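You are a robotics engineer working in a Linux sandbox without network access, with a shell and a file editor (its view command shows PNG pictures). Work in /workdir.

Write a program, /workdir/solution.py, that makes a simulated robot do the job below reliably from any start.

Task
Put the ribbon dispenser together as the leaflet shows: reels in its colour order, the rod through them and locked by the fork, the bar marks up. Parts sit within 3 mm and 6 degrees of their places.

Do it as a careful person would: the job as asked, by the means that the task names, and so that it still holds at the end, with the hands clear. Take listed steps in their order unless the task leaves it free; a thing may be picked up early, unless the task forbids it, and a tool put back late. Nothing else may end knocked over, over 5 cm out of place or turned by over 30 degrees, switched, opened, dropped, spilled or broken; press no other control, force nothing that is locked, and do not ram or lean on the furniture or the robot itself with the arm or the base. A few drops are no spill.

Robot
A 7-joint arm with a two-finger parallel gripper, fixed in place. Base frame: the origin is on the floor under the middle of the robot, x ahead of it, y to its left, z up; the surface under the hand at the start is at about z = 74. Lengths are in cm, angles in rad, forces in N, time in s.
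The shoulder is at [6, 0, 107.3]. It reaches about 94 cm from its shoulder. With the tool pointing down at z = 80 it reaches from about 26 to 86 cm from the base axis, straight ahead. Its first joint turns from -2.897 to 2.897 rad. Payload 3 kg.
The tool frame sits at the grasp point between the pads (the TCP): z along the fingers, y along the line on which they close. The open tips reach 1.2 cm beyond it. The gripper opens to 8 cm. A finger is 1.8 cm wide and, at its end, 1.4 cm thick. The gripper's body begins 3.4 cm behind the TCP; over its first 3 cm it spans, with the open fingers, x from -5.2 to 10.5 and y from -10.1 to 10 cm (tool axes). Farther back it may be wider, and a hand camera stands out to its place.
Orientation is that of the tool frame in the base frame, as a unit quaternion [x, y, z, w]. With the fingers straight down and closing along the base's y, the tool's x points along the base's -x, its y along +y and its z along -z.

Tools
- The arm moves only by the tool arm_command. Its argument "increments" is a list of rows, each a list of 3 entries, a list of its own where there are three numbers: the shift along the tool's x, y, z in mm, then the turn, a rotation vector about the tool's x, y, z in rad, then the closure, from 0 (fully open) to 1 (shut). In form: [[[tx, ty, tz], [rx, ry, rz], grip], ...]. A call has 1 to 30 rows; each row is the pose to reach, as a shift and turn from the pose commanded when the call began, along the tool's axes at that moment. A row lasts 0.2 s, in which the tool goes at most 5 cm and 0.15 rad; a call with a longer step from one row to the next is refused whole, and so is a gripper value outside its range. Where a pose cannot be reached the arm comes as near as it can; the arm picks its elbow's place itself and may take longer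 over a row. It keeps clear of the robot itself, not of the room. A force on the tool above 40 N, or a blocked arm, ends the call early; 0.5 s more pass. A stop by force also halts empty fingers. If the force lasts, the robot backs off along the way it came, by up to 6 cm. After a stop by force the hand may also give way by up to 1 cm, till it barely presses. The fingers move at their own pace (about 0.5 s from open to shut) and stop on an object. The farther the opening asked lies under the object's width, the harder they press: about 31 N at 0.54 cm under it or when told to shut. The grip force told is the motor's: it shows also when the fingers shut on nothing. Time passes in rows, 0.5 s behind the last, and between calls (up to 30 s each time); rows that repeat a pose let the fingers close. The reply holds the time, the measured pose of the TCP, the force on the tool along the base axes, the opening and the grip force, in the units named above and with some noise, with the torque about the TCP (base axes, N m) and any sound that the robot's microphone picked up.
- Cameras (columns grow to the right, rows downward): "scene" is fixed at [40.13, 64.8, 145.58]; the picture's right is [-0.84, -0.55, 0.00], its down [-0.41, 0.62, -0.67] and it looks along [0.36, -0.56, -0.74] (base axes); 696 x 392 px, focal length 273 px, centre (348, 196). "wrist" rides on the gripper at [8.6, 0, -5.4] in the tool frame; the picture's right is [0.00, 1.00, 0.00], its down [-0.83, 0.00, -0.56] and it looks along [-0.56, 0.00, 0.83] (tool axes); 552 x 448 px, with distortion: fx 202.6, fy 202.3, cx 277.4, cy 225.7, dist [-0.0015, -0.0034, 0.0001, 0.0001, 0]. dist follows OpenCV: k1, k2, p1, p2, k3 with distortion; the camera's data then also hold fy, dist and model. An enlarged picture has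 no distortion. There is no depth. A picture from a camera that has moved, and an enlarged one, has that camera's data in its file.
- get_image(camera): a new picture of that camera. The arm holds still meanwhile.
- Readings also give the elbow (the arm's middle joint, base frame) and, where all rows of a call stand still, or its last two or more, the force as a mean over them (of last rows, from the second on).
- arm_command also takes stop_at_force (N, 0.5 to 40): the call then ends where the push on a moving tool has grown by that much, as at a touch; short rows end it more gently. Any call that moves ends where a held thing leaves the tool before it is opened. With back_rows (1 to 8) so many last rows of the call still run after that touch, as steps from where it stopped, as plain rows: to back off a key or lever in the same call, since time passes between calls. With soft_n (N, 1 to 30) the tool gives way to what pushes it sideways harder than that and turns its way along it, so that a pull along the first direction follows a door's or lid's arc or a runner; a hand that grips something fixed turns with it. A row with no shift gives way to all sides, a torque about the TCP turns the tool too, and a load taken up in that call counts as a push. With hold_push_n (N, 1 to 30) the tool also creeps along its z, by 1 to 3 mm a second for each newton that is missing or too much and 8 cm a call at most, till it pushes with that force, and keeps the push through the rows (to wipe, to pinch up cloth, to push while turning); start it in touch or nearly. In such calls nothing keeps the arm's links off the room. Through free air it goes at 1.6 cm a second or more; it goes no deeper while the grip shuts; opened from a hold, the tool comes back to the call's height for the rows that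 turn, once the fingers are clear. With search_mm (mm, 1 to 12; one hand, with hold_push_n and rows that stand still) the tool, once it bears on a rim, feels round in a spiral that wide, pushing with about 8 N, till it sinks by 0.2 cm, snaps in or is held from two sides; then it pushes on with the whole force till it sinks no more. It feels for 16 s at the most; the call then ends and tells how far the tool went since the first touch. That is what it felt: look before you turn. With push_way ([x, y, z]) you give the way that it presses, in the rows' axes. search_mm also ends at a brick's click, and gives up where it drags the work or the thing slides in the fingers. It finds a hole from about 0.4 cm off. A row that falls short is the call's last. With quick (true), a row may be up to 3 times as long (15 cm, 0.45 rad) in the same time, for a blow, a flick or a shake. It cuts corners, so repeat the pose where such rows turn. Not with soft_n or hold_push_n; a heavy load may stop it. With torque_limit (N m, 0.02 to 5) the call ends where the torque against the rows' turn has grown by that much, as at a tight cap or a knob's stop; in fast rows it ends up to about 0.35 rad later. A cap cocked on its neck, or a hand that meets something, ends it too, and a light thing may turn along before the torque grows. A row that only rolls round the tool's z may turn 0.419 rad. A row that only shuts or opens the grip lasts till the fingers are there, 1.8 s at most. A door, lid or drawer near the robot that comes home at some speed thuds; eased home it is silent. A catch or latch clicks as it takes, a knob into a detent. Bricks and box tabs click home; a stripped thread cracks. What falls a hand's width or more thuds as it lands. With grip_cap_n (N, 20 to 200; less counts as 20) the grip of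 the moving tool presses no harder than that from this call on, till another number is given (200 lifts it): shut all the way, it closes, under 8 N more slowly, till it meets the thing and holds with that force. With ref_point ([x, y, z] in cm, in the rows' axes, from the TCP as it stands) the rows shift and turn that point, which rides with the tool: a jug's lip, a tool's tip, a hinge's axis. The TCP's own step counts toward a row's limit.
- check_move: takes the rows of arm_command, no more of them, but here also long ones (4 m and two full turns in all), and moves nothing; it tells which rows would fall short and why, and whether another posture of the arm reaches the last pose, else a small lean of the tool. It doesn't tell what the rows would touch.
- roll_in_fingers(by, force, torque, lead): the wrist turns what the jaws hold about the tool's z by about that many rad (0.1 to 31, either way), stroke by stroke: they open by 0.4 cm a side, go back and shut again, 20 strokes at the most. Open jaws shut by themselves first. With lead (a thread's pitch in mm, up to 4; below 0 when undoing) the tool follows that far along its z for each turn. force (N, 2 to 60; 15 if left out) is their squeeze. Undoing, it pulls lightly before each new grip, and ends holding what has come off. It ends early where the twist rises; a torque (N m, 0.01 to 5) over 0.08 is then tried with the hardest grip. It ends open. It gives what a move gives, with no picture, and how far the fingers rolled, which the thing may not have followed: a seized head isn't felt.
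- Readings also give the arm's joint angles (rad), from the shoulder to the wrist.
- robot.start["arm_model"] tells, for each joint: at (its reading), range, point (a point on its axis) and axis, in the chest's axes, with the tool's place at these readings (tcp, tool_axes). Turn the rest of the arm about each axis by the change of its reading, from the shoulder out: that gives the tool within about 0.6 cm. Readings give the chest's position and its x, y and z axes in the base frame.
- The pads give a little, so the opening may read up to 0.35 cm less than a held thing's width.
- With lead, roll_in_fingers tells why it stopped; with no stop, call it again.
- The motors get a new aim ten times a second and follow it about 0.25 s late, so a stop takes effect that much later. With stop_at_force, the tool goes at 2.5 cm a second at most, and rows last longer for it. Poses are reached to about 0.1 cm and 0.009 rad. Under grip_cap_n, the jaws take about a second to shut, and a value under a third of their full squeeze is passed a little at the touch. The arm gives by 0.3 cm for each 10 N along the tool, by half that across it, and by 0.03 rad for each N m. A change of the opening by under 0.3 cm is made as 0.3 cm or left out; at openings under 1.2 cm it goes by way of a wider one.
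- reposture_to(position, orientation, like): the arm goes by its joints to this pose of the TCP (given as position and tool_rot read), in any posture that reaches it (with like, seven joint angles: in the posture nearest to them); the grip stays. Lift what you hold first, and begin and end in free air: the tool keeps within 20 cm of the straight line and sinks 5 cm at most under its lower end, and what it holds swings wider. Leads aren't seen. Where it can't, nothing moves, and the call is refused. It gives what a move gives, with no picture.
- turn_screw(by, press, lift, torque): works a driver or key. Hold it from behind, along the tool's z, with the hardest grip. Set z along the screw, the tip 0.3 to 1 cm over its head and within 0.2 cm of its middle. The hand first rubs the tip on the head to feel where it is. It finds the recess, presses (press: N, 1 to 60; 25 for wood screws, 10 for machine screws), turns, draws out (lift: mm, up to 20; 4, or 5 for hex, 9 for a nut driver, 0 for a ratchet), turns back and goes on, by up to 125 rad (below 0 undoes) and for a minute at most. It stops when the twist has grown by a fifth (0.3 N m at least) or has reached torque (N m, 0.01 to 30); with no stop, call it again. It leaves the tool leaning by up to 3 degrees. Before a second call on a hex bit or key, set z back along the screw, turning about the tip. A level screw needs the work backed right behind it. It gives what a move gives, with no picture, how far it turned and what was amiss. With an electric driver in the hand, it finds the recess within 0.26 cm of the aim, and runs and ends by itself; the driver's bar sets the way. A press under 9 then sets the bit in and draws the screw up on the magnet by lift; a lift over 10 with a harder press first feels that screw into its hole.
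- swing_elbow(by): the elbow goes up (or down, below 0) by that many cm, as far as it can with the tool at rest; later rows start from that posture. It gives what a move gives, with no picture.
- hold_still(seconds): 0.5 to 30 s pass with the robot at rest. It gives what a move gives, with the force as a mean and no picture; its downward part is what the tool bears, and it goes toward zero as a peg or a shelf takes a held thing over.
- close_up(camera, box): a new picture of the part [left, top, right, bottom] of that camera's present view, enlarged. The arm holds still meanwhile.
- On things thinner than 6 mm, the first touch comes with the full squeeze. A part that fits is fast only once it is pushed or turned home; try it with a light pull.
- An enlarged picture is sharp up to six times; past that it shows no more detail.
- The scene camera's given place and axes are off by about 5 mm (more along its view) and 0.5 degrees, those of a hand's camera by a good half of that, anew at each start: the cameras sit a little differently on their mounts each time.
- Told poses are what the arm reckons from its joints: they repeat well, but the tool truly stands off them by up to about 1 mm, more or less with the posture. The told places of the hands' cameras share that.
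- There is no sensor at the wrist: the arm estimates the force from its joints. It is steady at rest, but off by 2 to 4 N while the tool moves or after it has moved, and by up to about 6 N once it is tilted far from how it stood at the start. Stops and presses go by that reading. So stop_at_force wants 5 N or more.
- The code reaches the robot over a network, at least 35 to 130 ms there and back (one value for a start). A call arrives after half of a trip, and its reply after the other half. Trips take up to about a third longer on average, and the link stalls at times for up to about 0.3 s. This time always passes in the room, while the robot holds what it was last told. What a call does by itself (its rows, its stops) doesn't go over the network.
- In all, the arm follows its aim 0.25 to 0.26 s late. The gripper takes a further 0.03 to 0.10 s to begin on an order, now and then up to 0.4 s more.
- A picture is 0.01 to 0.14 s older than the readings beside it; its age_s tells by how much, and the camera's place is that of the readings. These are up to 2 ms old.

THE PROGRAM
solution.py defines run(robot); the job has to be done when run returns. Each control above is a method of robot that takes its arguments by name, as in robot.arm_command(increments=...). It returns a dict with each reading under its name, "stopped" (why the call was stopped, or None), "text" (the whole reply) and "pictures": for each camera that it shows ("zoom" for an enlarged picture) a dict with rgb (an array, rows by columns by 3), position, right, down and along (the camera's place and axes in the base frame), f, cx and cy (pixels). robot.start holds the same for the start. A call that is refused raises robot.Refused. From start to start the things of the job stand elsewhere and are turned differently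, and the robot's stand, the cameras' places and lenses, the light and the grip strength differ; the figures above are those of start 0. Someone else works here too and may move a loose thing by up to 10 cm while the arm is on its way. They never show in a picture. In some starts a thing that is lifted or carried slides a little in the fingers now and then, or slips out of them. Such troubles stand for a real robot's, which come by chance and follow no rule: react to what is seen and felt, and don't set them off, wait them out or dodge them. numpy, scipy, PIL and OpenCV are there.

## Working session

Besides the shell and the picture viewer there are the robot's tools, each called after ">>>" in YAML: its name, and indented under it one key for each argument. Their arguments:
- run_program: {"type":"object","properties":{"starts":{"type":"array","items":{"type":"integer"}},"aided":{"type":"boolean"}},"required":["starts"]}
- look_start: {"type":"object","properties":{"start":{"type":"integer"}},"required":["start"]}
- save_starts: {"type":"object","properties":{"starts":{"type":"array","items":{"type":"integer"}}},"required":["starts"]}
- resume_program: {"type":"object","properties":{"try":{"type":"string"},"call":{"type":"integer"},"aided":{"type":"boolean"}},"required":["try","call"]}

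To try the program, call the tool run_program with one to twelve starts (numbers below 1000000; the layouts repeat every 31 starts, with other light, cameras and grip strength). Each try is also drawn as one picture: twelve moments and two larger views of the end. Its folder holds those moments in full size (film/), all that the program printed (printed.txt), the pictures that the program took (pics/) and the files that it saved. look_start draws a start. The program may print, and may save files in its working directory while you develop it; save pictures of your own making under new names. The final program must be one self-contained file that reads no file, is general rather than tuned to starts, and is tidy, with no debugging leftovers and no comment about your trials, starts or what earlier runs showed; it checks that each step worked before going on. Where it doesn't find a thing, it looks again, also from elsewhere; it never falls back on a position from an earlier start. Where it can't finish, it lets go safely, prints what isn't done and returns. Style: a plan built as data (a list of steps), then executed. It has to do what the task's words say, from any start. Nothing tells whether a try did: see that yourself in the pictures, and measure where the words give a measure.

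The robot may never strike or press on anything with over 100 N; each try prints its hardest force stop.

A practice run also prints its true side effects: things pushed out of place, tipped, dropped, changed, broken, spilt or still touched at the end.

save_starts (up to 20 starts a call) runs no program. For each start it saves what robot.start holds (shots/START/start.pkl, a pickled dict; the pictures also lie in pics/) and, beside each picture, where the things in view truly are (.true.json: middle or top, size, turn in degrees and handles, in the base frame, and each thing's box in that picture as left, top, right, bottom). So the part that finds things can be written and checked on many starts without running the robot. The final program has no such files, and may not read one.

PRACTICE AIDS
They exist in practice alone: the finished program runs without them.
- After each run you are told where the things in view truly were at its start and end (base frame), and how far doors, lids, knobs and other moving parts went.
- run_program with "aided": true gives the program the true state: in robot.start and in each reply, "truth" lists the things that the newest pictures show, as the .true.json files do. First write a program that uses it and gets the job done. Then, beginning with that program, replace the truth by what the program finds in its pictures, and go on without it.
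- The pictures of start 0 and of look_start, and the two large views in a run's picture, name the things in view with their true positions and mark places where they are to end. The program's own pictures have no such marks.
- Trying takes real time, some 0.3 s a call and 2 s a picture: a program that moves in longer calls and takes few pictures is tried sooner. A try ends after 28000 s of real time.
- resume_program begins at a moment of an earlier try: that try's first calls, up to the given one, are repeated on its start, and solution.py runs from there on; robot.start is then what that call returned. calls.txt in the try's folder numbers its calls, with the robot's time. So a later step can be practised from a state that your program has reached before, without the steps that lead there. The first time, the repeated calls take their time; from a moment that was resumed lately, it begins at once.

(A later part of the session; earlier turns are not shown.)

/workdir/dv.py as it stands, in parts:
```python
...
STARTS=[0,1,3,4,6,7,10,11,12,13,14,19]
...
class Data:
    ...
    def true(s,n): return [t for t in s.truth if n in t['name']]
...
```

```bash
cd /workdir && cat src/50_view.py src/60_fit.py
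```

```text
# --------------------------------------------------------------------------------- pictures

MOUNT = shift(8.6, 0, -5.4) @ turn("y", -34.22) @ turn("z", 90)   # the camera in the tool frame
WOOD_RGB = np.array([200.0, 158.0, 102.0])   # pictures are balanced so that the table looks so
UNKNOWN, UNSEEN = len(COLOURS), len(COLOURS) + 1

# colour: ranges of hue, saturation and value in a balanced picture
COLOUR_RULES = (
    ("pale", (0, 360), (0, 0.2), (105, 999)),
    ("slate", (175, 240), (0.1, 0.45), (45, 190)),
    ("black", (0, 360), (0, 0.3), (0, 72)),
    ("wood", (24, 44), (0.3, 0.64), (125, 999)),
    ("walnut", (0, 30), (0.25, 0.75), (25, 140)),
    ("yellow", (36, 64), (0.66, 1), (90, 999)),
    ("green", (80, 165), (0.3, 1), (45, 999)),
    ("blue", (200, 240), (0.5, 1), (60, 999)),
    ("purple", (250, 305), (0.3, 1), (45, 999)),
    ("pink", (315, 355), (0.24, 0.64), (110, 999)),
    ("red", (345, 372), (0.64, 1), (80, 999)),
)


def hue_saturation_value(rgb):
    return np.moveaxis(cv2.cvtColor(np.float32(rgb), cv2.COLOR_RGB2HSV), -1, 0)


def name_colours(rgb):
    """The index in COLOURS of each pixel of a balanced picture."""
    hue, saturation, value = hue_saturation_value(rgb)
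    labels = np.full(hue.shape, UNKNOWN, np.uint8)
    for name, (first, last), (dull, vivid), (dark, bright) in COLOUR_RULES:
        labels[((hue - first) % 360 <= last - first) & (saturation >= dull) & (saturation <= vivid)
               & (value >= dark) & (value <= bright)] = COLOURS.index(name)
    return labels


def table_colour(rgb):
    """The colour of the wooden table top in a picture, or None if too little of it shows."""
    pixels = cv2.blur(rgb, (3, 3))[::3, ::3]
    hue, saturation, value = hue_saturation_value(pixels)
    wood = (hue > 21) & (hue < 48) & (saturation > 0.38) & (saturation < 0.7) & (value > 70)
    if wood.mean() < 0.03:
        return None
    return np.median(pixels[wood & (value > 0.75 * np.percentile(value[wood], 85))], axis=0)


class View:
    """A picture from the wrist camera, free of distortion, and where it was taken from."""

    def __init__(self, picture, camera, opening):
        self.camera, self.opening = camera, opening
        self.f, self.middle = picture["f"], np.array([picture["cx"], picture["cy"]]) - 0.5
        axes = np.c_[picture["right"], picture["down"], picture["along"]]
        self.told = make_pose(picture["position"], Rotation.from_matrix(axes).as_matrix())
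        self.rgb = np.ascontiguousarray(picture["rgb"])
        if "dist" in picture:
            lens, ideal = (np.c_[np.diag([self.f, fy, 1])[:, :2], np.r_[self.middle, 1]]
                           for fy in (picture["fy"], self.f))
            maps = cv2.initUndistortRectifyMap(lens, np.array(picture["dist"], float), None, ideal,
                                               self.rgb.shape[1::-1], cv2.CV_32F)
            self.rgb = cv2.remap(self.rgb, *maps, cv2.INTER_CUBIC, borderMode=cv2.BORDER_REPLICATE)
        self.size = np.array(self.rgb.shape[1::-1])

    @property
    def eye(self):
        return shift(*-self.camera.offset) @ self.told @ self.camera.error

    @property
    def tool(self):
        return shift(*-self.camera.offset) @ self.told @ inverse(MOUNT)

    def project(self, points):
        """The pixels of some points, and their depths."""
        local = moved(inverse(self.eye), points)
        depth = np.maximum(local[..., 2], 0.5)
        return self.middle + self.f * local[..., :2] / depth[..., None], depth

    def at(self, image, pixels, outside):
        column, row = np.moveaxis(np.round(pixels).astype(int), -1, 0)
        inside = (column >= 0) & (row >= 0) & (column < self.size[0]) & (row < self.size[1])
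        return np.where(inside, image[row * inside, column * inside], outside)

    @cached_property
    def open_pixels(self):
        """Where the hand itself is not in the picture."""
        mask = np.ones(self.rgb.shape[:2], np.uint8)
        for solid in finger_solids(self.opening):
            corners = self.project(moved(self.tool, solid.corners))[0]
            cv2.fillConvexPoly(mask, cv2.convexHull(np.int32(np.round(corners))), 0)
        mask[max(0, int(self.middle[1] + 0.765 * self.f)):] = 0
        reach = 2 * int(self.f * self.camera.doubt / 9) + 1
        return cv2.erode(mask, np.ones((reach, reach), np.uint8)) > 0

    @cached_property
    def labels(self):
        wood = table_colour(self.rgb)
        cast = self.camera.wood
        brightness = 1.0 if wood is None else wood[:2].sum() / cast[:2].sum()
        balanced = cv2.GaussianBlur(np.float32(self.rgb), (0, 0), 0.6) * WOOD_RGB / cast / brightness
        return np.where(self.open_pixels, name_colours(balanced), UNSEEN).astype(np.uint8)

    @cached_property
    def tones(self):
        return cv2.GaussianBlur(np.sqrt(np.float32(self.rgb) / 255), (0, 0), 0.7)

    def colours_at(self, points):
        return self.at(self.labels, self.project(points)[0], UNSEEN)


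class Camera:
    """The wrist camera, and what has been learnt of its mount and its colours."""

    def __init__(self, robot, arm):
        self.robot, self.arm = robot, arm
        self.error = np.eye(4)       # its true pose in its told one
        self.offset = np.zeros(3)    # how far its told place is from the one the tool's gives
        self.doubt = 0.5
        picture = robot.start["pictures"]["wrist"]
        wood = table_colour(picture["rgb"])
        self.wood = WOOD_RGB if wood is None else wood
        self.first = View(picture, self, arm.opening)

    def take(self):
        picture = self.robot.get_image(camera="wrist")["pictures"]["wrist"]
        return View(picture, self, self.arm.opening)

    def enlarge(self, points):
        """An enlarged picture of the part of the view that holds these points."""
        lens, eye = self.first, self.arm.pose @ MOUNT @ self.error
        local = moved(inverse(eye), points)
        pixels = lens.middle + lens.f * local[:, :2] / np.maximum(local[:, 2:], 0.5)
        low, high = (corner.clip(0, lens.size) for corner in (pixels.min(0), pixels.max(0)))
        size = lens.size * np.clip(np.max((high - low + 14) / lens.size), 1 / 6, 0.9)
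        corner = ((low + high - size) / 2).clip(0, lens.size - size)
        frame = [int(value) for value in (*corner, *(corner + size))]
        picture = self.robot.close_up(camera="wrist", box=frame)["pictures"]["zoom"]
        return View(picture, self, self.arm.opening)


class TableMap:
    """The table's plane seen from above: where wood shows in some picture, and where not."""
    CELL = 0.5

    def __init__(self, views, height):
        axis = np.arange(-110, 130, self.CELL)
        self.points = np.dstack([*np.meshgrid(axis, axis), np.full((len(axis),) * 2, height)])
        self.colours = np.array([view.colours_at(self.points) for view in views])
        self.seen = (self.colours != UNSEEN).any(0)
        wood = ndimage.binary_opening(self.shows("wood"), iterations=2)
        patches, count = ndimage.label(wood)
        if count == 0:
            raise Trouble("the table is not to be seen")
        self.wood = patches == 1 + np.argmax(np.bincount(patches.ravel())[1:])
        hull = cv2.convexHull(np.int32(np.argwhere(self.wood)[:, ::-1]))
        self.top = cv2.fillConvexPoly(np.zeros(wood.shape, np.uint8), hull, 1) > 0

    def shows(self, colour):
        return (self.colours == COLOURS.index(colour)).any(0)

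    def rectangle(self):
        """The table's frame (x away from the robot) and the top's two corners in it."""
        beyond = ndimage.binary_dilation(self.seen & ~self.top, iterations=2)
        rim = self.points[self.wood & beyond & ndimage.binary_dilation(self.seen & ~self.wood)]

        def straightness(yaw):
            along = moved(turn("z", -yaw), rim)[:, :2].T
            counts = [np.histogram(side, np.arange(-200, 200, 0.25))[0] for side in along]
            return sum(ndimage.gaussian_filter1d(1.0 * count, 1.5).max() for count in counts)

        yaw = max(np.arange(0, 90, 0.2), key=straightness)
        frames = [turn("z", yaw + quarter) for quarter in (0, 90, 180, 270)]
        cells = self.points[self.wood]
        frame = max(frames, key=lambda each: moved(inverse(each), cells)[:, 0].min())
        return (frame, *np.percentile(moved(inverse(frame), cells)[:, :2], (0.1, 99.9), axis=0))


# ---------------------------------------------------------------------------------- fitting

def agreement_table():
    """How much each colour seen (column) speaks for each colour expected (row)."""
    table = np.full((len(COLOURS) + 1, len(COLOURS) + 2), -0.5, np.float32)
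    table[:, COLOURS.index("wood")], table[:, UNKNOWN], table[:, UNSEEN] = -1.0, -0.1, 0.0
    table[COLOURS.index("slate"), 1:] = 0.0
    np.fill_diagonal(table, 1.0)
    table[-1] = 0.0
    for expected, seen, worth in LIKENESSES:
        table[COLOURS.index(expected), COLOURS.index(seen)] = worth
    return table


LIKENESSES = (("walnut", "black", 0.3), ("slate", "black", 0.3), ("slate", "pale", 0.2))
AGREEMENT = agreement_table()
LEVEL = np.array([3, 3, 0.02, 0.001, 0.001, 0.3])   # how far a pose may be off: cm, then rad
LOOSE = np.array([1, 1, 1, 0.3, 0.3, 0.3])


def eye_of(view, pose):
    return moved(inverse(pose), view.eye[:3, 3])


def in_sight(points, view, things):
    """Which points are in the picture and hidden by none of the things."""
    sight = view.at(view.open_pixels, view.project(points)[0], False)
    for thing in things:
        if sight.any():
            local = moved(inverse(thing.pose), points[sight])
            sight[sight] = ~thing.shape.hides(local, eye_of(view, thing.pose))
    return sight


def colour_match(thing, views, others):
    """The share of the thing's visible faces that have its colours, and their area."""
    points, normals, colours, area = thing.shape.skin
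    good = total = 0.0
    for view in views:
        facing = np.sum(unit(eye_of(view, thing.pose) - points) * normals, 1).clip(0) * area
        placed = moved(thing.pose, points)
        facing *= in_sight(placed, view, [thing, *others]) & (colours >= 0)
        seen = view.colours_at(placed)
        good += facing @ (AGREEMENT[colours, seen] > 0)
        total += facing @ (AGREEMENT[colours, seen] != 0)
    return good / max(total, 1e-6), total


class Search:
    """Finds poses at which a kind of thing would give the colours that some pictures show."""

    def __init__(self, kind, views, known):
        self.kind, self.views = kind, views
        self.random = np.random.default_rng(0)
        points, normals, colours, area = kind.shape.skin
        self.points, self.normals, self.area = points[::2], normals[::2], 2 * area
        self.colours, self.layers = np.unique(colours[::2], return_inverse=True)
        self.labels = [self._unexplained(view, known) for view in views]

    @staticmethod
    def _unexplained(view, known):
        """The picture's colours, without those that the known things account for."""
        labels = view.labels.copy()
        for thing in known:
            cover = np.zeros(labels.shape, np.uint8)
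            for solid in thing.shape.solids:
                pixels, depths = view.project(moved(thing.pose, solid.corners))
                if depths.min() > 1:
                    cv2.fillConvexPoly(cover, cv2.convexHull(np.int32(np.round(pixels))), 1)
            own = np.isin(labels, thing.shape.skin[2]) if thing.kind else True
            labels[(cv2.dilate(cover, np.ones((3, 3), np.uint8)) > 0) & own] = UNSEEN
        return labels

    def _maps(self, blur, place):
        maps = []
        for view, labels in zip(self.views, self.labels):
            width = blur * view.f / np.linalg.norm(view.eye[:3, 3] - place)
            maps.append(np.array([cv2.GaussianBlur(AGREEMENT[colour][labels], (0, 0), width)
                                  for colour in self.colours]))
        return maps

    def _scores(self, rotations, positions, maps):
        scores = np.zeros(len(positions))
        points = np.float32(self.points @ rotations.transpose(0, 2, 1) + positions[:, None])
        for view, layers in zip(self.views, maps):
            toward = np.einsum("nij,ni->nj", rotations, unit(view.eye[:3, 3] - positions))
            facing = (toward @ self.normals.T).clip(0)
            column, row = np.moveaxis(np.int32(view.project(points)[0] + 0.5), -1, 0)
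            inside = (column >= 0) & (row >= 0) & (column < view.size[0]) & (row < view.size[1])
            scores += np.sum(facing * inside * layers[self.layers, row * inside, column * inside], 1)
        return scores * self.area

    def spots(self, grid, allowed, count=3):
        """The likeliest places on a grid with cells of 1 cm, by the telling colour."""
        shows = sum(view.at(labels, view.project(grid)[0], UNSEEN) == COLOURS.index(self.kind.tell)
                    for view, labels in zip(self.views, self.labels))
        size = 4.0 if self.kind.level else 1.2
        heat = ndimage.gaussian_filter(shows * allowed * 1.0, size)
        peaks = (heat == ndimage.maximum_filter(heat, int(2 * size + 3))) & (heat > 0.03)
        return grid[peaks][np.argsort(-heat[peaks])[:count]]

    def around(self, spot, table_top):
        """The best score near a spot and its pose: many guesses, the best of which are bred."""
        kind, random, count = self.kind, self.random, 1500
        rests = np.array(kind.rests)[random.integers(len(kind.rests), size=count)]
        yaws = Rotation.from_euler("z", random.uniform(0, 2 * np.pi, (count, 1))).as_matrix()
        rotations = yaws @ rests[:, :3, :3]
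        anchors = spot + random.normal(size=(count, 3)) * (2.0 if kind.level else 0.8)
        anchors[:, 2] = table_top + rests[:, 2, 3] + rotations[:, 2] @ kind.anchor
        tilting = 0.0 if kind.level else 1.0
        anchors[:, 2] += tilting * random.choice((0, 0, 0.6, 0.6, 1.4, 2), count)
        spread = np.r_[1, 1, tilting, np.array([tilting, tilting, 1]) / kind.shape.radius]
        coarse, fine = self._maps(0.5, spot), self._maps(0.12, spot)
        for maps, kept, size in [(coarse, 40, 0.7), (coarse, 30, 0.5), (coarse, 20, 0.4),
                                 (fine, 12, 0.3), (fine, 8, 0.2), (fine, 4, 0.12), (fine, 2, 0.07),
                                 (fine, 1, 0.0)]:
            scores = self._scores(rotations, anchors - rotations @ kind.anchor, maps)
            if len(scores) == count:
                best = np.argsort(-scores)[:kept]
            else:
                broods = scores.reshape(-1, 25)
                best = (broods.argmax(1) + 25 * np.arange(len(broods)))[np.argsort(-broods.max(1))]
            parents = np.repeat(best[:kept], 25)
            steps = random.normal(size=(len(parents), 6)) * spread * size
            steps[::25] = 0
            rotations = Rotation.from_rotvec(steps[:, 3:]).as_matrix() @ rotations[parents]
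            anchors = anchors[parents] + steps[:, :3]
        return scores.max(), make_pose(anchors[0] - rotations[0] @ kind.anchor, rotations[0])


@dataclass
class Edges:
    """Points of a model's edges, each with the edges in the picture that lie across from it."""
    points: np.ndarray      # in the base frame
    ways: np.ndarray        # the direction in which a shift of the point shows
    offsets: np.ndarray     # how far that way the picture's edges lie, in cm
    strengths: np.ndarray
    blur: np.ndarray        # how exactly they can be told, in cm
    weights: np.ndarray

    @classmethod
    def seen(cls, thing, view, others, reach):
        points, tangents, first, second, weights = thing.shape.outline
        rays = unit(eye_of(view, thing.pose) - points)
        one, two, bend = (np.sum(a * b, 1) for a, b in ((first, rays), (second, rays), (first, second)))
        keep = np.where((bend > 0.85) & (bend < 0.9999), one * two < 0, np.maximum(one, two) > 0.12)
        points, tangents = moved(thing.pose, points), tangents @ thing.pose[:3, :3].T
        keep[keep] = in_sight(points[keep], view, [thing, *others])
        points, tangents, weights = points[keep], tangents[keep], weights[keep]
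        pixels, depths = view.project(points)
        along = unit(view.project(points + 0.01 * tangents)[0] - pixels)
        across = along[:, ::-1] * (-1, 1)
        slant = -np.sum(across * (pixels - view.middle), 1, keepdims=True) / view.f
        ways = np.c_[across, slant] @ view.eye[:3, :3].T
        scale = view.f / depths * np.linalg.norm(ways, axis=1)
        weights = weights * np.linalg.norm(np.cross(tangents, unit(points - view.eye[:3, 3])), axis=1)
        places, strengths = cls._crossings(view, pixels, along, across, reach * scale + 2)
        return cls(points, unit(ways), places / scale[:, None], strengths,
                   np.hypot(0.7 / scale, 0.015), weights * thing.shape.grain)

    @staticmethod
    def _crossings(view, pixels, along, across, reach):
        """The five strongest steps in colour along a short line through each pixel."""
        if len(pixels) == 0:
            return np.zeros((0, 5)), np.zeros((0, 5))
        widest = min(int(reach.max()) + 5, 70)
        places = np.arange(-widest, widest + 1.0)
        lines = pixels[:, None] + places[:, None] * across[:, None]
        profile = sum(cv2.remap(view.tones, np.float32(lines + side * along[:, None]), None,
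                                cv2.INTER_LINEAR, borderMode=cv2.BORDER_REPLICATE)
                      for side in (-3, -1.5, 0, 1.5, 3)) / 5
        slope = np.linalg.norm(profile[:, 2:] - profile[:, :-2], axis=2)
        left, middle, right = slope[:, :-2], slope[:, 1:-1], slope[:, 2:]
        places = places[2:-2] + 0.5 * (left - right) / np.minimum(left - 2 * middle + right, -1e-6)
        peaks = (middle > left) & (middle >= right) & (np.abs(places) < reach[:, None])
        peaks &= view.at(view.open_pixels, lines[:, 2:-2], False)
        strengths = peaks * middle ** 2 / (middle ** 2 + 0.035 ** 2)
        best = np.argsort(-strengths, axis=1)[:, :5]
        return np.take_along_axis(places * peaks, best, 1), np.take_along_axis(strengths, best, 1)

    @classmethod
    def joined(cls, parts):
        return cls(*(np.concatenate(column) for column in zip(*(vars(p).values() for p in parts))))

    def slopes(self, pivot):
        """How the points' offsets change with a shift of the thing, and a turn about a pivot."""
        return np.c_[self.ways, np.cross(self.points - pivot, self.ways)]

    def settle(self, slopes, steps, prior, expected, widths):
        """Improves some trial steps side by side; gives the best and its share of edges met."""
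        for width in widths:
            blur = np.hypot(self.blur, width)
            misses = self.offsets - (steps @ slopes.T)[..., None]
            pulls = self.strengths * np.exp(-0.5 * (misses / blur[:, None]) ** 2)
            met = pulls.sum(2)
            aims = np.sum(pulls * self.offsets, 2) / np.maximum(met, 1e-9)
            trust = met / (met + 0.15) * self.weights / blur ** 2
            normal = (trust[..., None] * slopes).transpose(0, 2, 1) @ slopes + prior
            steps = np.linalg.solve(normal, ((trust * aims) @ slopes + prior @ expected)[..., None])
            steps = steps[..., 0]
        worth = pulls.max(2) @ self.weights
        strain = np.sum((steps - expected) @ prior * (steps - expected), 1)
        best = np.argmax(worth - 0.5 * strain)
        return steps[best], worth[best] / max(self.weights.sum(), 1e-6)


def align(thing, views, others, spread, reach=0.5, axes=np.eye(3)):
    """Moves a thing's model onto its edges in the pictures; gives the share of edges met.

    Its pose is taken to be off by about spread, a shift and a turn along these axes."""
    frame = np.kron(np.eye(2), axes)
    prior = frame @ np.diag(1 / np.square(spread)) @ frame.T
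    start, share = thing.pose @ shift(*thing.shape.centre), 0.0
    scatter = np.minimum(spread, np.repeat([reach / 2, reach / 2 / thing.shape.radius], 3))
    trials = np.random.default_rng(0).normal(size=(40, 6)) * scatter @ frame.T
    for steps, far, widths in [(np.r_[np.zeros((1, 6)), trials], reach, (0.3, 0.2, 0.12, 0.08, 0.05, 0)),
                               (np.zeros((1, 6)), reach / 2, (0.06, 0.03, 0, 0)),
                               (np.zeros((1, 6)), reach / 3, (0, 0, 0))]:
        edges = Edges.joined([Edges.seen(thing, view, others, far) for view in views])
        expected = step_between(thing.pose @ shift(*thing.shape.centre), start)
        step, share = edges.settle(edges.slopes(thing.centre), steps, prior, expected,
                                   np.multiply(widths, reach))
        thing.pose = nudged(thing.pose, step, thing.centre)
    return share


def calibrate(camera, thing, views):
    """Finds how the camera sits on its mount, from pictures of a level thing from all sides."""
    spread = np.r_[3, 3, 0.3, 0.001, 0.001, 0.3, 0.4, 0.4, 0.4, 0.01, 0.01, 0.01]
    for reach, used in [(1.0, views[::2]), (0.6, views[::2]), (0.3, views), (0.15, views), (0.1, views)]:
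        parts = [Edges.seen(thing, view, [], reach) for view in used]
        edges = Edges.joined(parts)
        own = [-part.slopes(view.eye[:3, 3]) @ np.kron(np.eye(2), view.eye[:3, :3])
               for part, view in zip(parts, used)]
        steps = np.random.default_rng(0).normal(size=(30, 12)) * spread.clip(0, 0.4) * reach / 2
        steps[:, 5] /= thing.shape.radius
        expected = np.r_[np.zeros(6), -step_between(SAME, camera.error)]
        step, share = edges.settle(np.c_[edges.slopes(thing.centre), np.vstack(own)], steps,
                                   np.diag(spread ** -2.0), expected,
                                   reach * np.array([0.3, 0.2, 0.15, 0.1, 0.05, 0, 0]))
        thing.pose = nudged(thing.pose, step[:6], thing.centre)
        camera.error = camera.error @ nudged(SAME, step[6:])
    return share
```

```bash
cd /workdir && cat src/70_look.py dv.py collect.py build.py; cat /tmp/q.py
```

```text
# ---------------------------------------------------------------------------------- looking

class Lookout:
    """Takes the camera where it is needed, and keeps the world up to date with what it sees."""

    def __init__(self, world, arm, camera):
        self.world, self.arm, self.camera = world, arm, camera
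        self.overviews = [camera.first]

    def stand_off(self, target, distance, yaw, aim=20.0, tilt=0.0):
        """Puts the camera at a distance from a point, looking along about this yaw.

        The point then lies aim degrees from the tool's axis."""
        def stray(choice):
            return abs(choice[0]) + 1.5 * choice[1] + 2 * choice[2] + 6 * choice[3]

        choices = itertools.product(range(-160, 181, 20), (0, 15), (0, 15, 30), (0, 6, 12))
        for veer, slant, lean, back in sorted(choices, key=stray):
            sight = turn("y", -min(aim + slant, 45))[:3, 2] * (distance + back)
            tool = tool_down(target, yaw + veer, tilt + lean) @ shift(*(-sight - MOUNT[:3, 3]))
            if self.world.hand_gap(tool, self.arm.opening) > 1.5:
                joints = self.arm.posture(tool)
                if joints is not None:
                    return self.arm.travel(tool, joints)
        raise Trouble("there is no place to look from")

    def map_table(self):
        """Sets the table and the walls at its right end and its back from the overviews."""
        world = self.world
        self.map = TableMap(self.overviews, world.table_top)
        frame, (front, right), (back, left) = self.map.rectangle()
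        frame = raised(frame, world.table_top)
        world.add(Thing("table", Shape([box((front, back), (right, left), (-4, 0))]), frame))
        walls = [box((-60, back), (right - 30, right - 0.7), (-74, 150)),
                 box((back, back + 30), (right, left + 60), (-74, 150))]
        world.add(Thing("walls", Shape(walls), frame, berth=0.5))
        world.hub = moved(frame, (45, max(0, right + 45), 0))

    def on_table(self, points, margin):
        table = self.world["table"]
        local = moved(inverse(table.pose), points)[..., :2]
        return np.all((local > table.shape.low[:2] + margin)
                      & (local < table.shape.high[:2] - margin), axis=-1)

    def overview(self, distance=38.0, turned=0.0):
        """Looks over as much of the table as the arm can reach, piece by piece."""
        self.map_table()
        targets = [moved(turn("z", bearing), (62, 0, self.world.table_top))
                   for bearing in np.arange(-180, 180, 24) + turned]
        while True:
            targets.sort(key=lambda point: (not self.on_table(point, 8),
                                            np.linalg.norm(point - self.arm.pose[:3, 3])))
            if not self.on_table(targets[0], 8):
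                return
            target = targets.pop(0)
            self.stand_off(target, distance, heading(target), aim=25)
            self.overviews.append(self.camera.take())
            self.map_table()


"""offline helpers on collected data"""
import sys,pickle,glob,time,cv2,numpy as np
sys.path.insert(0,'/workdir')
import prog as P
from prog import *
from dev import show
np.set_printoptions(precision=3,suppress=True,linewidth=200)
STARTS=[0,1,3,4,6,7,10,11,12,13,14,19]
PAL=np.array([(200,158,102),(90,40,20),(90,120,140),(255,255,255),(0,0,0),(255,0,0),(255,130,190),(255,255,0),(0,200,0),(0,60,255),(150,0,220),(128,128,128),(0,90,90)],np.uint8)
class Data:
    def __init__(s,n):
        d=pickle.load(open(glob.glob(f'/workdir/runs/01[01]_start{n}/data.pkl')[0],'rb')); s.start=d['start']; s.truth=d['truth']; s.log=d['log']
        s.world=World(); s.arm=Arm(s,s.world); s.cam=Camera(s,s.arm); s.views=[]
        for tag,pic,op,pose,meas,q in s.log:
            v=View(pic,s.cam,op); v.tag=tag; v.cmd=pose; v.meas=meas; s.views.append(v)
    def tagged(s,*t): return [v for v in s.views if any(v.tag==x or (x.endswith('*') and v.tag.startswith(x[:-1])) for x in t)]
    def true(s,n): return [t for t in s.truth if n in t['name']]
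def overlay(view,things,scale=1,crop=None,others=()):
    im=cv2.resize(view.rgb,None,fx=scale,fy=scale,interpolation=cv2.INTER_CUBIC); pts=[]
    for t in things:
        e=Edges.seen(t,view,[o for o in list(things)+list(others) if o is not t],.1); uv=(view.project(e.points)[0]+.5)*scale-.5; pts.append(uv)
        for u in uv: cv2.circle(im,(int(round(u[0]*16)),int(round(u[1]*16))),12,(0,255,255),-1,cv2.LINE_AA,4)
    if crop:
        c=(view.project(things[0].centre)[0]*scale).astype(int); x=int(np.clip(c[0]-crop//2,0,max(0,im.shape[1]-crop))); y=int(np.clip(c[1]-crop//2,0,max(0,im.shape[0]-crop))); im=im[y:y+crop,x:x+crop]
    return im
def grid(z):
    a=np.arange(-110,130,1.); return np.dstack([*np.meshgrid(a,a),np.full((len(a),)*2,z)])
import pickle
def run(robot):
    world=World(); arm=Arm(robot,world); cam=Camera(robot,arm); look=Lookout(world,arm,cam)
    world.add(Thing("column",Shape([lathe(2,[(0,13),(120,13)],None,(6,0,0),12)]),np.eye(4)))
    truth={}; log=[]
    def eat(r):
        T=r.get('truth') or []
        for t in (T['things'] if isinstance(T,dict) else T): truth[(t['name'],tuple(t['centre']))]=t
    eat(robot.start)
    gi,cu=robot.get_image,robot.close_up
    tag=['over']
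    class Rb:
        def get_image(s,**k):
            r=gi(**k); eat(r); log.append((tag[0],r['pictures']['wrist'],arm.opening,arm.pose,arm.measured,arm.joints)); return r
        def close_up(s,**k):
            r=cu(**k); log.append((tag[0]+'_zoom',r['pictures']['zoom'],arm.opening,arm.pose,arm.measured,arm.joints)); return r
    cam.robot=Rb()
    try:
        look.overview()
        find=lambda n:[t for t in truth.values() if n in t['name']]
        F=world['table'].pose; ty=heading(F[:3,0])
        world.add(Thing('back',Shape([box((82,110),(-60,100),(0,25))]),F))
        d=find('dispenser')[0]; D=shift(*d['centre'][:2],74)@turn('z',d['yaw'])@shift(.7,1.1,0)
        dis=world.add(Thing('dispenser',dispenser_shape(),D))
        tag[0]='disp'
        for y in (-90,0,90,180):
            look.stand_off(dis.centre,21,heading(dis.centre)+y,aim=25); cam.take(); cam.enlarge(moved(D,dis.shape.corners))
        tag[0]='leaflet'
        lf=find('leaflet')
        if lf:
            c=np.array(lf[0]['centre']); look.stand_off(c,42,ty,aim=35,tilt=20); cam.take(); cam.enlarge(c+np.array([moved(turn('z',ty),p) for p in[(-6,-20,-13),(0,-10,0)]]))
        reels=sorted(find('ribbon re')+find('purple'),key=lambda t:-t['tilt'])
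        for t in find('fork')+find('rod')+find('divider')[:1]+find('bar')+reels[:3]:
            tag[0]=t['name']; c=np.array(t['centre'])
            for y in (-45,45):
                look.stand_off(c,24 if t['size'][0]>10 else 17,heading(c)+y); cam.take()
    except Trouble as e: print('TROUBLE',e)
    print(len(log),'pictures', arm.reply['time_s']); print([t['name'] for t in truth.values()])
    pickle.dump(dict(start=dict(robot.start),log=log,truth=list(truth.values())),open('data.pkl','wb'))
"""build.py [extra files...]: joins src/*.py (+ dev extras) into solution.py and prog.py (importable, no extras)"""
import glob,sys
core=''.join(open(f).read() for f in sorted(glob.glob('src/*.py'))).rstrip()+'\n'
open('prog.py','w').write(core)
if '--only' not in sys.argv:
    open('solution.py','w').write(core+''.join('\n\n'+open(f).read() for f in sys.argv[1:]))
from dv import *
ims=[]; cal={}
for n in STARTS:
    d=Data(n); t=time.time(); over=[d.cam.first]+d.tagged('over'); m=TableMap(over,74.)
    S=Search(DISPENSER,over,[]); sp=S.spots(grid(76.),m.top[::2,::2]&(np.linalg.norm(grid(0),axis=2)<90),2)
    r=[S.around(s,74.) for s in sp]; sc,pose=max(r,key=lambda x:x[0]); t1=time.time()-t
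    D=Thing('d',DISPENSER.shape,pose,kind=DISPENSER); tr=d.true('ribbon disp')[0]
    c0=D.centre; y0=heading(pose[:3,0]); res=[]
    V=d.tagged('disp*')
    for tw in (SAME,)+DISPENSER.twins:
        D.pose=pose@tw; res.append((align(D,V[::2],[],LEVEL,1.0),D.pose))
    D.pose=max(res,key=lambda x:x[0])[1]
    off=np.array([v.told[:3,3]-(v.meas@MOUNT)[:3,3] for v in d.views]); d.cam.offset=off.mean(0)
    sh=calibrate(d.cam,D,V); cal[n]=(d.cam.offset,d.cam.error,D.pose)
    print(n,[round(x[0]) for x in r],(c0-tr['centre'])[:2].round(1),round((y0-tr['yaw']+180)%360-180),np.round([x[0] for x in res],2),'->',(D.centre-tr['centre']).round(2),round((heading(D.pose[:3,0])-tr['yaw']+180)%360-180,1),'%.2f'%sh,step_between(SAME,d.cam.error),'off',off.mean(0).round(2),off.std(0).round(2),'%.1f %.1f'%(t1,time.time()-t))
    if n in(0,7): ims+=[overlay(v,[D],1.3) for v in V[1::2]][:3]
pickle.dump(cal,open('/workdir/cal.pkl','wb')); show(ims,3)
```

```bash
cd /workdir && python3 build.py --only && cp /tmp/q.py t1.py && time python3 t1.py; cat dev.py | head -60
```

```text
0 [1020, 65] [ 0.3 -0.3] 179 [0.15 0.3 ] -> [0.03 0.1  0.1 ] 0.3 0.50 [ 0.237  0.054 -0.18  -0.001 -0.    -0.007] off [-0.04 -0.08  0.  ] [0.02 0.02 0.02] 0.7 2.0
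1 [1063, -107] [ 0.2 -0.3] 179 [0.18 0.33] -> [ 0.    0.03 -0.06] -0.4 0.54 [-0.09   0.099  0.286 -0.004  0.003 -0.003] off [ 0.09 -0.01  0.  ] [0.03 0.02 0.02] 0.7 1.8
3 [996, -141] [-0.1 -0.1] -1 [0.39 0.19] -> [-0.12  0.03 -0.14] -0.2 0.59 [ 0.129 -0.314  0.305 -0.003  0.001  0.001] off [-0.08  0.05  0.01] [0.02 0.02 0.02] 0.7 1.8
4 [1030, -146] [ 0.2 -0.1] -1 [0.33 0.18] -> [0.15 0.1  0.52] -0.2 0.54 [-0.138  0.43  -0.17  -0.001  0.006  0.008] off [ 0.06 -0.1   0.  ] [0.04 0.03 0.02] 0.8 1.9
6 [835, -214] [ 0.4 -0. ] -1 [0.39 0.18] -> [ 0.09 -0.12  0.27] 0.3 0.54 [ 0.071 -0.149 -0.368 -0.001 -0.003 -0.003] off [-0.04 -0.09  0.01] [0.02 0.03 0.02] 0.7 1.8
7 [1112, 47] [ 0.3 -0.2] -179 [0.17 0.38] -> [0.02 0.12 0.17] 0.0 0.54 [ 0.193  0.112  0.132 -0.     0.007 -0.002] off [-0.06  0.06  0.01] [0.02 0.02 0.02] 0.8 1.9
10 [971, -171] [-0.   0.2] 0 [0.31 0.19] -> [ 0.07 -0.1   0.69] 0.7 0.52 [-0.003  0.416  0.203  0.003 -0.    -0.005] off [0.07 0.04 0.01] [0.02 0.02 0.02] 0.6 1.8
11 [852, -246] [0.3 0.1] 0 [0.27 0.17] -> [-0.05 -0.12 -0.73] -0.1 0.57 [-0.338 -0.541  0.017  0.002 -0.001  0.004] off [-0.05 -0.1   0.01] [0.03 0.02 0.02] 0.6 1.7
12 [957, -145] [0.  0.6] 179 [0.18 0.23] -> [-0.04  0.04 -0.06] 0.3 0.54 [-0.456  0.191  0.004 -0.008 -0.004 -0.002] off [0.05 0.04 0.  ] [0.02 0.02 0.02] 0.6 1.7
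13 [1031, -254] [0.3 0.6] -178 [0.18 0.36] -> [-0.01  0.04  0.44] 0.6 0.52 [-0.089  0.16   0.139 -0.004  0.003 -0.006] off [-0.05  0.09  0.02] [0.02 0.02 0.02] 0.8 1.8
14 [974, -164] [0.4 0.2] 0 [0.36 0.16] -> [0.1  0.02 0.03] 0.4 0.52 [-0.079  0.018 -0.133  0.004 -0.    -0.007] off [-0.01 -0.12  0.01] [0.02 0.02 0.02] 0.6 1.7
19 [899, -154] [ 0.6 -0.6] 174 [0.16 0.25] -> [ 0.1   0.05 -0.02] -0.2 0.51 [ 0.129  0.109  0.309 -0.002 -0.     0.002] off [-0.01 -0.07  0.01] [0.02 0.03 0.02] 0.6 1.6
import json,numpy as np,cv2
from PIL import Image
from scipy.spatial.transform import Rotation as Rot
from scipy.optimize import least_squares
def load(path):
    j=json.load(open(path.replace('.png','.json'))); j['rgb']=np.array(Image.open(path).convert('RGB')); return j
def pose(p,yaw):
    T=np.eye(4); T[:3,:3]=Rot.from_euler('z',yaw,degrees=True).as_matrix(); T[:3,3]=p; return T
def cam(j,d=np.zeros(6)):
    A=np.array([j['right'],j['down'],j['along']],float); c=np.array(j['position'],float)+A.T@d[:3]
    return c,Rot.from_rotvec(d[3:]).as_matrix().T@A
def proj(j,P,d=np.zeros(6)):
    c,A=cam(j,d); q=(np.atleast_2d(P)-c)@A.T
    return np.stack([j['cx']-.5+j['f']*q[:,0]/q[:,2],j['cy']-.5+j.get('fy',j['f'])*q[:,1]/q[:,2]],1)
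def rectify(j,T,axis,val,r0,r1,d=np.zeros(6),s=80,grid=True):
    """plane axis=val of frame T; r0,r1 ranges of the other two axes"""
    o=[i for i in range(3) if i!=axis]
    a=np.arange(r0[0],r0[1],1/s); b=np.arange(r1[1],r1[0],-1/s)
    A,B=np.meshgrid(a,b); P=np.zeros(A.shape+(3,)); P[...,o[0]]=A; P[...,o[1]]=B; P[...,axis]=val
    uv=proj(j,P.reshape(-1,3)@T[:3,:3].T+T[:3,3],d).reshape(A.shape+(2,)).astype('f4')
    im=cv2.remap(j['rgb'],uv[...,0],uv[...,1],cv2.INTER_CUBIC)
    if grid:
        for x in range(int(np.ceil(r0[0])),int(r0[1])+1):
            for y in range(int(np.ceil(r1[0])),int(r1[1])+1):
                cv2.drawMarker(im,(int(round((x-r0[0])*s)),int(round((r1[1]-y)*s))),(0,255,255),cv2.MARKER_CROSS,7,1)
            cv2.putText(im,str(x),(int((x-r0[0])*s)-4,12),0,.4,(0,255,0),1)
        for y in range(int(np.ceil(r1[0])),int(r1[1])+1): cv2.putText(im,str(y),(0,int((r1[1]-y)*s)+4),0,.4,(0,255,0),1)
    return im
def show(ims,cols,path='/tmp/a.png'):
    w=max(i.shape[1] for i in ims);h=max(i.shape[0] for i in ims)
    M=np.zeros((h*((len(ims)+cols-1)//cols),w*cols,3),np.uint8)
    for k,i in enumerate(ims): M[(k//cols)*h:(k//cols)*h+i.shape[0],(k%cols)*w:(k%cols)*w+i.shape[1]]=i
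    Image.fromarray(M).save(path)
def edge_search(j,uv,t,R):
    g=cv2.GaussianBlur(np.sqrt(j['rgb'].astype('f4')/255),(0,0),1.0)
    n=np.stack([-t[:,1],t[:,0]],1); s=np.arange(-R-1,R+1.01,.5)
    prof=0
    for k in(-2,0,2):
        q=(uv[:,None]+s[None,:,None]*n[:,None]+k*t[:,None]).astype('f4'); prof=prof+cv2.remap(g,q[...,0],q[...,1],cv2.INTER_LINEAR,borderMode=cv2.BORDER_REPLICATE)/3
    G=np.linalg.norm(prof[:,2:]-prof[:,:-2],axis=2); s=s[1:-1]
    pk=(G[:,1:-1]>=G[:,2:])&(G[:,1:-1]>G[:,:-2])
    sc=np.where(pk,np.sqrt(G[:,1:-1])*np.exp(-.5*(s[1:-1]/(R*.6))**2),0); i=sc.argmax(1)+1; r=np.arange(len(uv))
    a,b,c=G[r,i-1],G[r,i],G[r,i+1]; off=s[i]+.25*(a-c)/np.minimum(a-2*b+c,-1e-9)
    return uv+off[:,None]*n,n,np.where(sc.max(1)>0,b,0)
real	0m24.911s
user	0m43.911s
sys	0m0.779s
```

```bash
cd /workdir && cat > /tmp/q.py <<'E'
import sys; sys.path.insert(0,'/workdir')
from dv import *
for n in STARTS:
    d=Data(n); tr=d.true('ribbon disp')[0]; print(n,tr['centre'],tr['size'],d.start['chest position'],d.start['position'],[ (t['name'][:6],t['centre'][2]) for t in d.truth if 'bar' in t['name']])
print(tr)
E
python3 /tmp/q.py
```

```text
0 [63.9, 14.9, 77.2] [20.4, 11.4, 6.4] [-0.01, 0.01, 107.3] [40.88, -15.25, 107.98] [('measur', 74.7)]
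1 [58.9, 15.9, 77.2] [20.4, 11.4, 6.4] [-0.01, -0.0, 107.3] [39.26, 28.51, 108.81] [('measur', 74.7)]
3 [62.3, 14.5, 77.2] [20.4, 11.4, 6.4] [-0.0, 0.0, 107.3] [46.76, -8.29, 109.43] [('measur', 74.7)]
4 [35.4, 47.4, 77.2] [20.4, 11.4, 6.4] [-0.0, 0.01, 107.32] [36.41, 32.11, 103.0] [('measur', 74.7)]
6 [62.2, 5.0, 77.2] [20.4, 11.4, 6.4] [0.01, 0.0, 107.29] [34.94, -18.55, 105.52] [('measur', 74.7)]
7 [60.7, -5.9, 77.2] [20.4, 11.4, 6.4] [0.0, 0.0, 107.3] [43.03, -10.25, 107.57] [('measur', 74.7)]
10 [40.0, 45.4, 77.2] [20.4, 11.4, 6.4] [-0.01, -0.0, 107.29] [44.18, 27.49, 103.42] [('measur', 74.7)]
11 [46.6, 49.5, 77.2] [20.4, 11.4, 6.4] [0.01, 0.0, 107.31] [23.39, 35.57, 106.59] [('measur', 74.7)]
12 [54.0, 5.3, 77.2] [20.4, 11.4, 6.4] [0.0, 0.02, 107.3] [54.75, 2.38, 107.85] [('measur', 74.7)]
13 [65.8, -6.4, 77.2] [20.4, 11.4, 6.4] [-0.0, -0.01, 107.3] [52.88, 2.01, 101.53] [('measur', 74.7)]
14 [44.0, 50.8, 77.2] [20.4, 11.4, 6.4] [-0.0, 0.02, 107.3] [40.1, 27.32, 99.69] [('measur', 74.7)]
19 [61.8, 8.2, 77.2] [20.4, 11.4, 6.4] [0.0, 0.01, 107.3] [28.05, -26.75, 110.0] [('measur', 74.7)]
{'name': 'ribbon dispenser', 'centre': [61.8, 8.2, 77.2], 'size': [20.4, 11.4, 6.4], 'yaw': -138.0, 'tilt': 0, 'foot_top_z': [74.0, 80.4]}
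```

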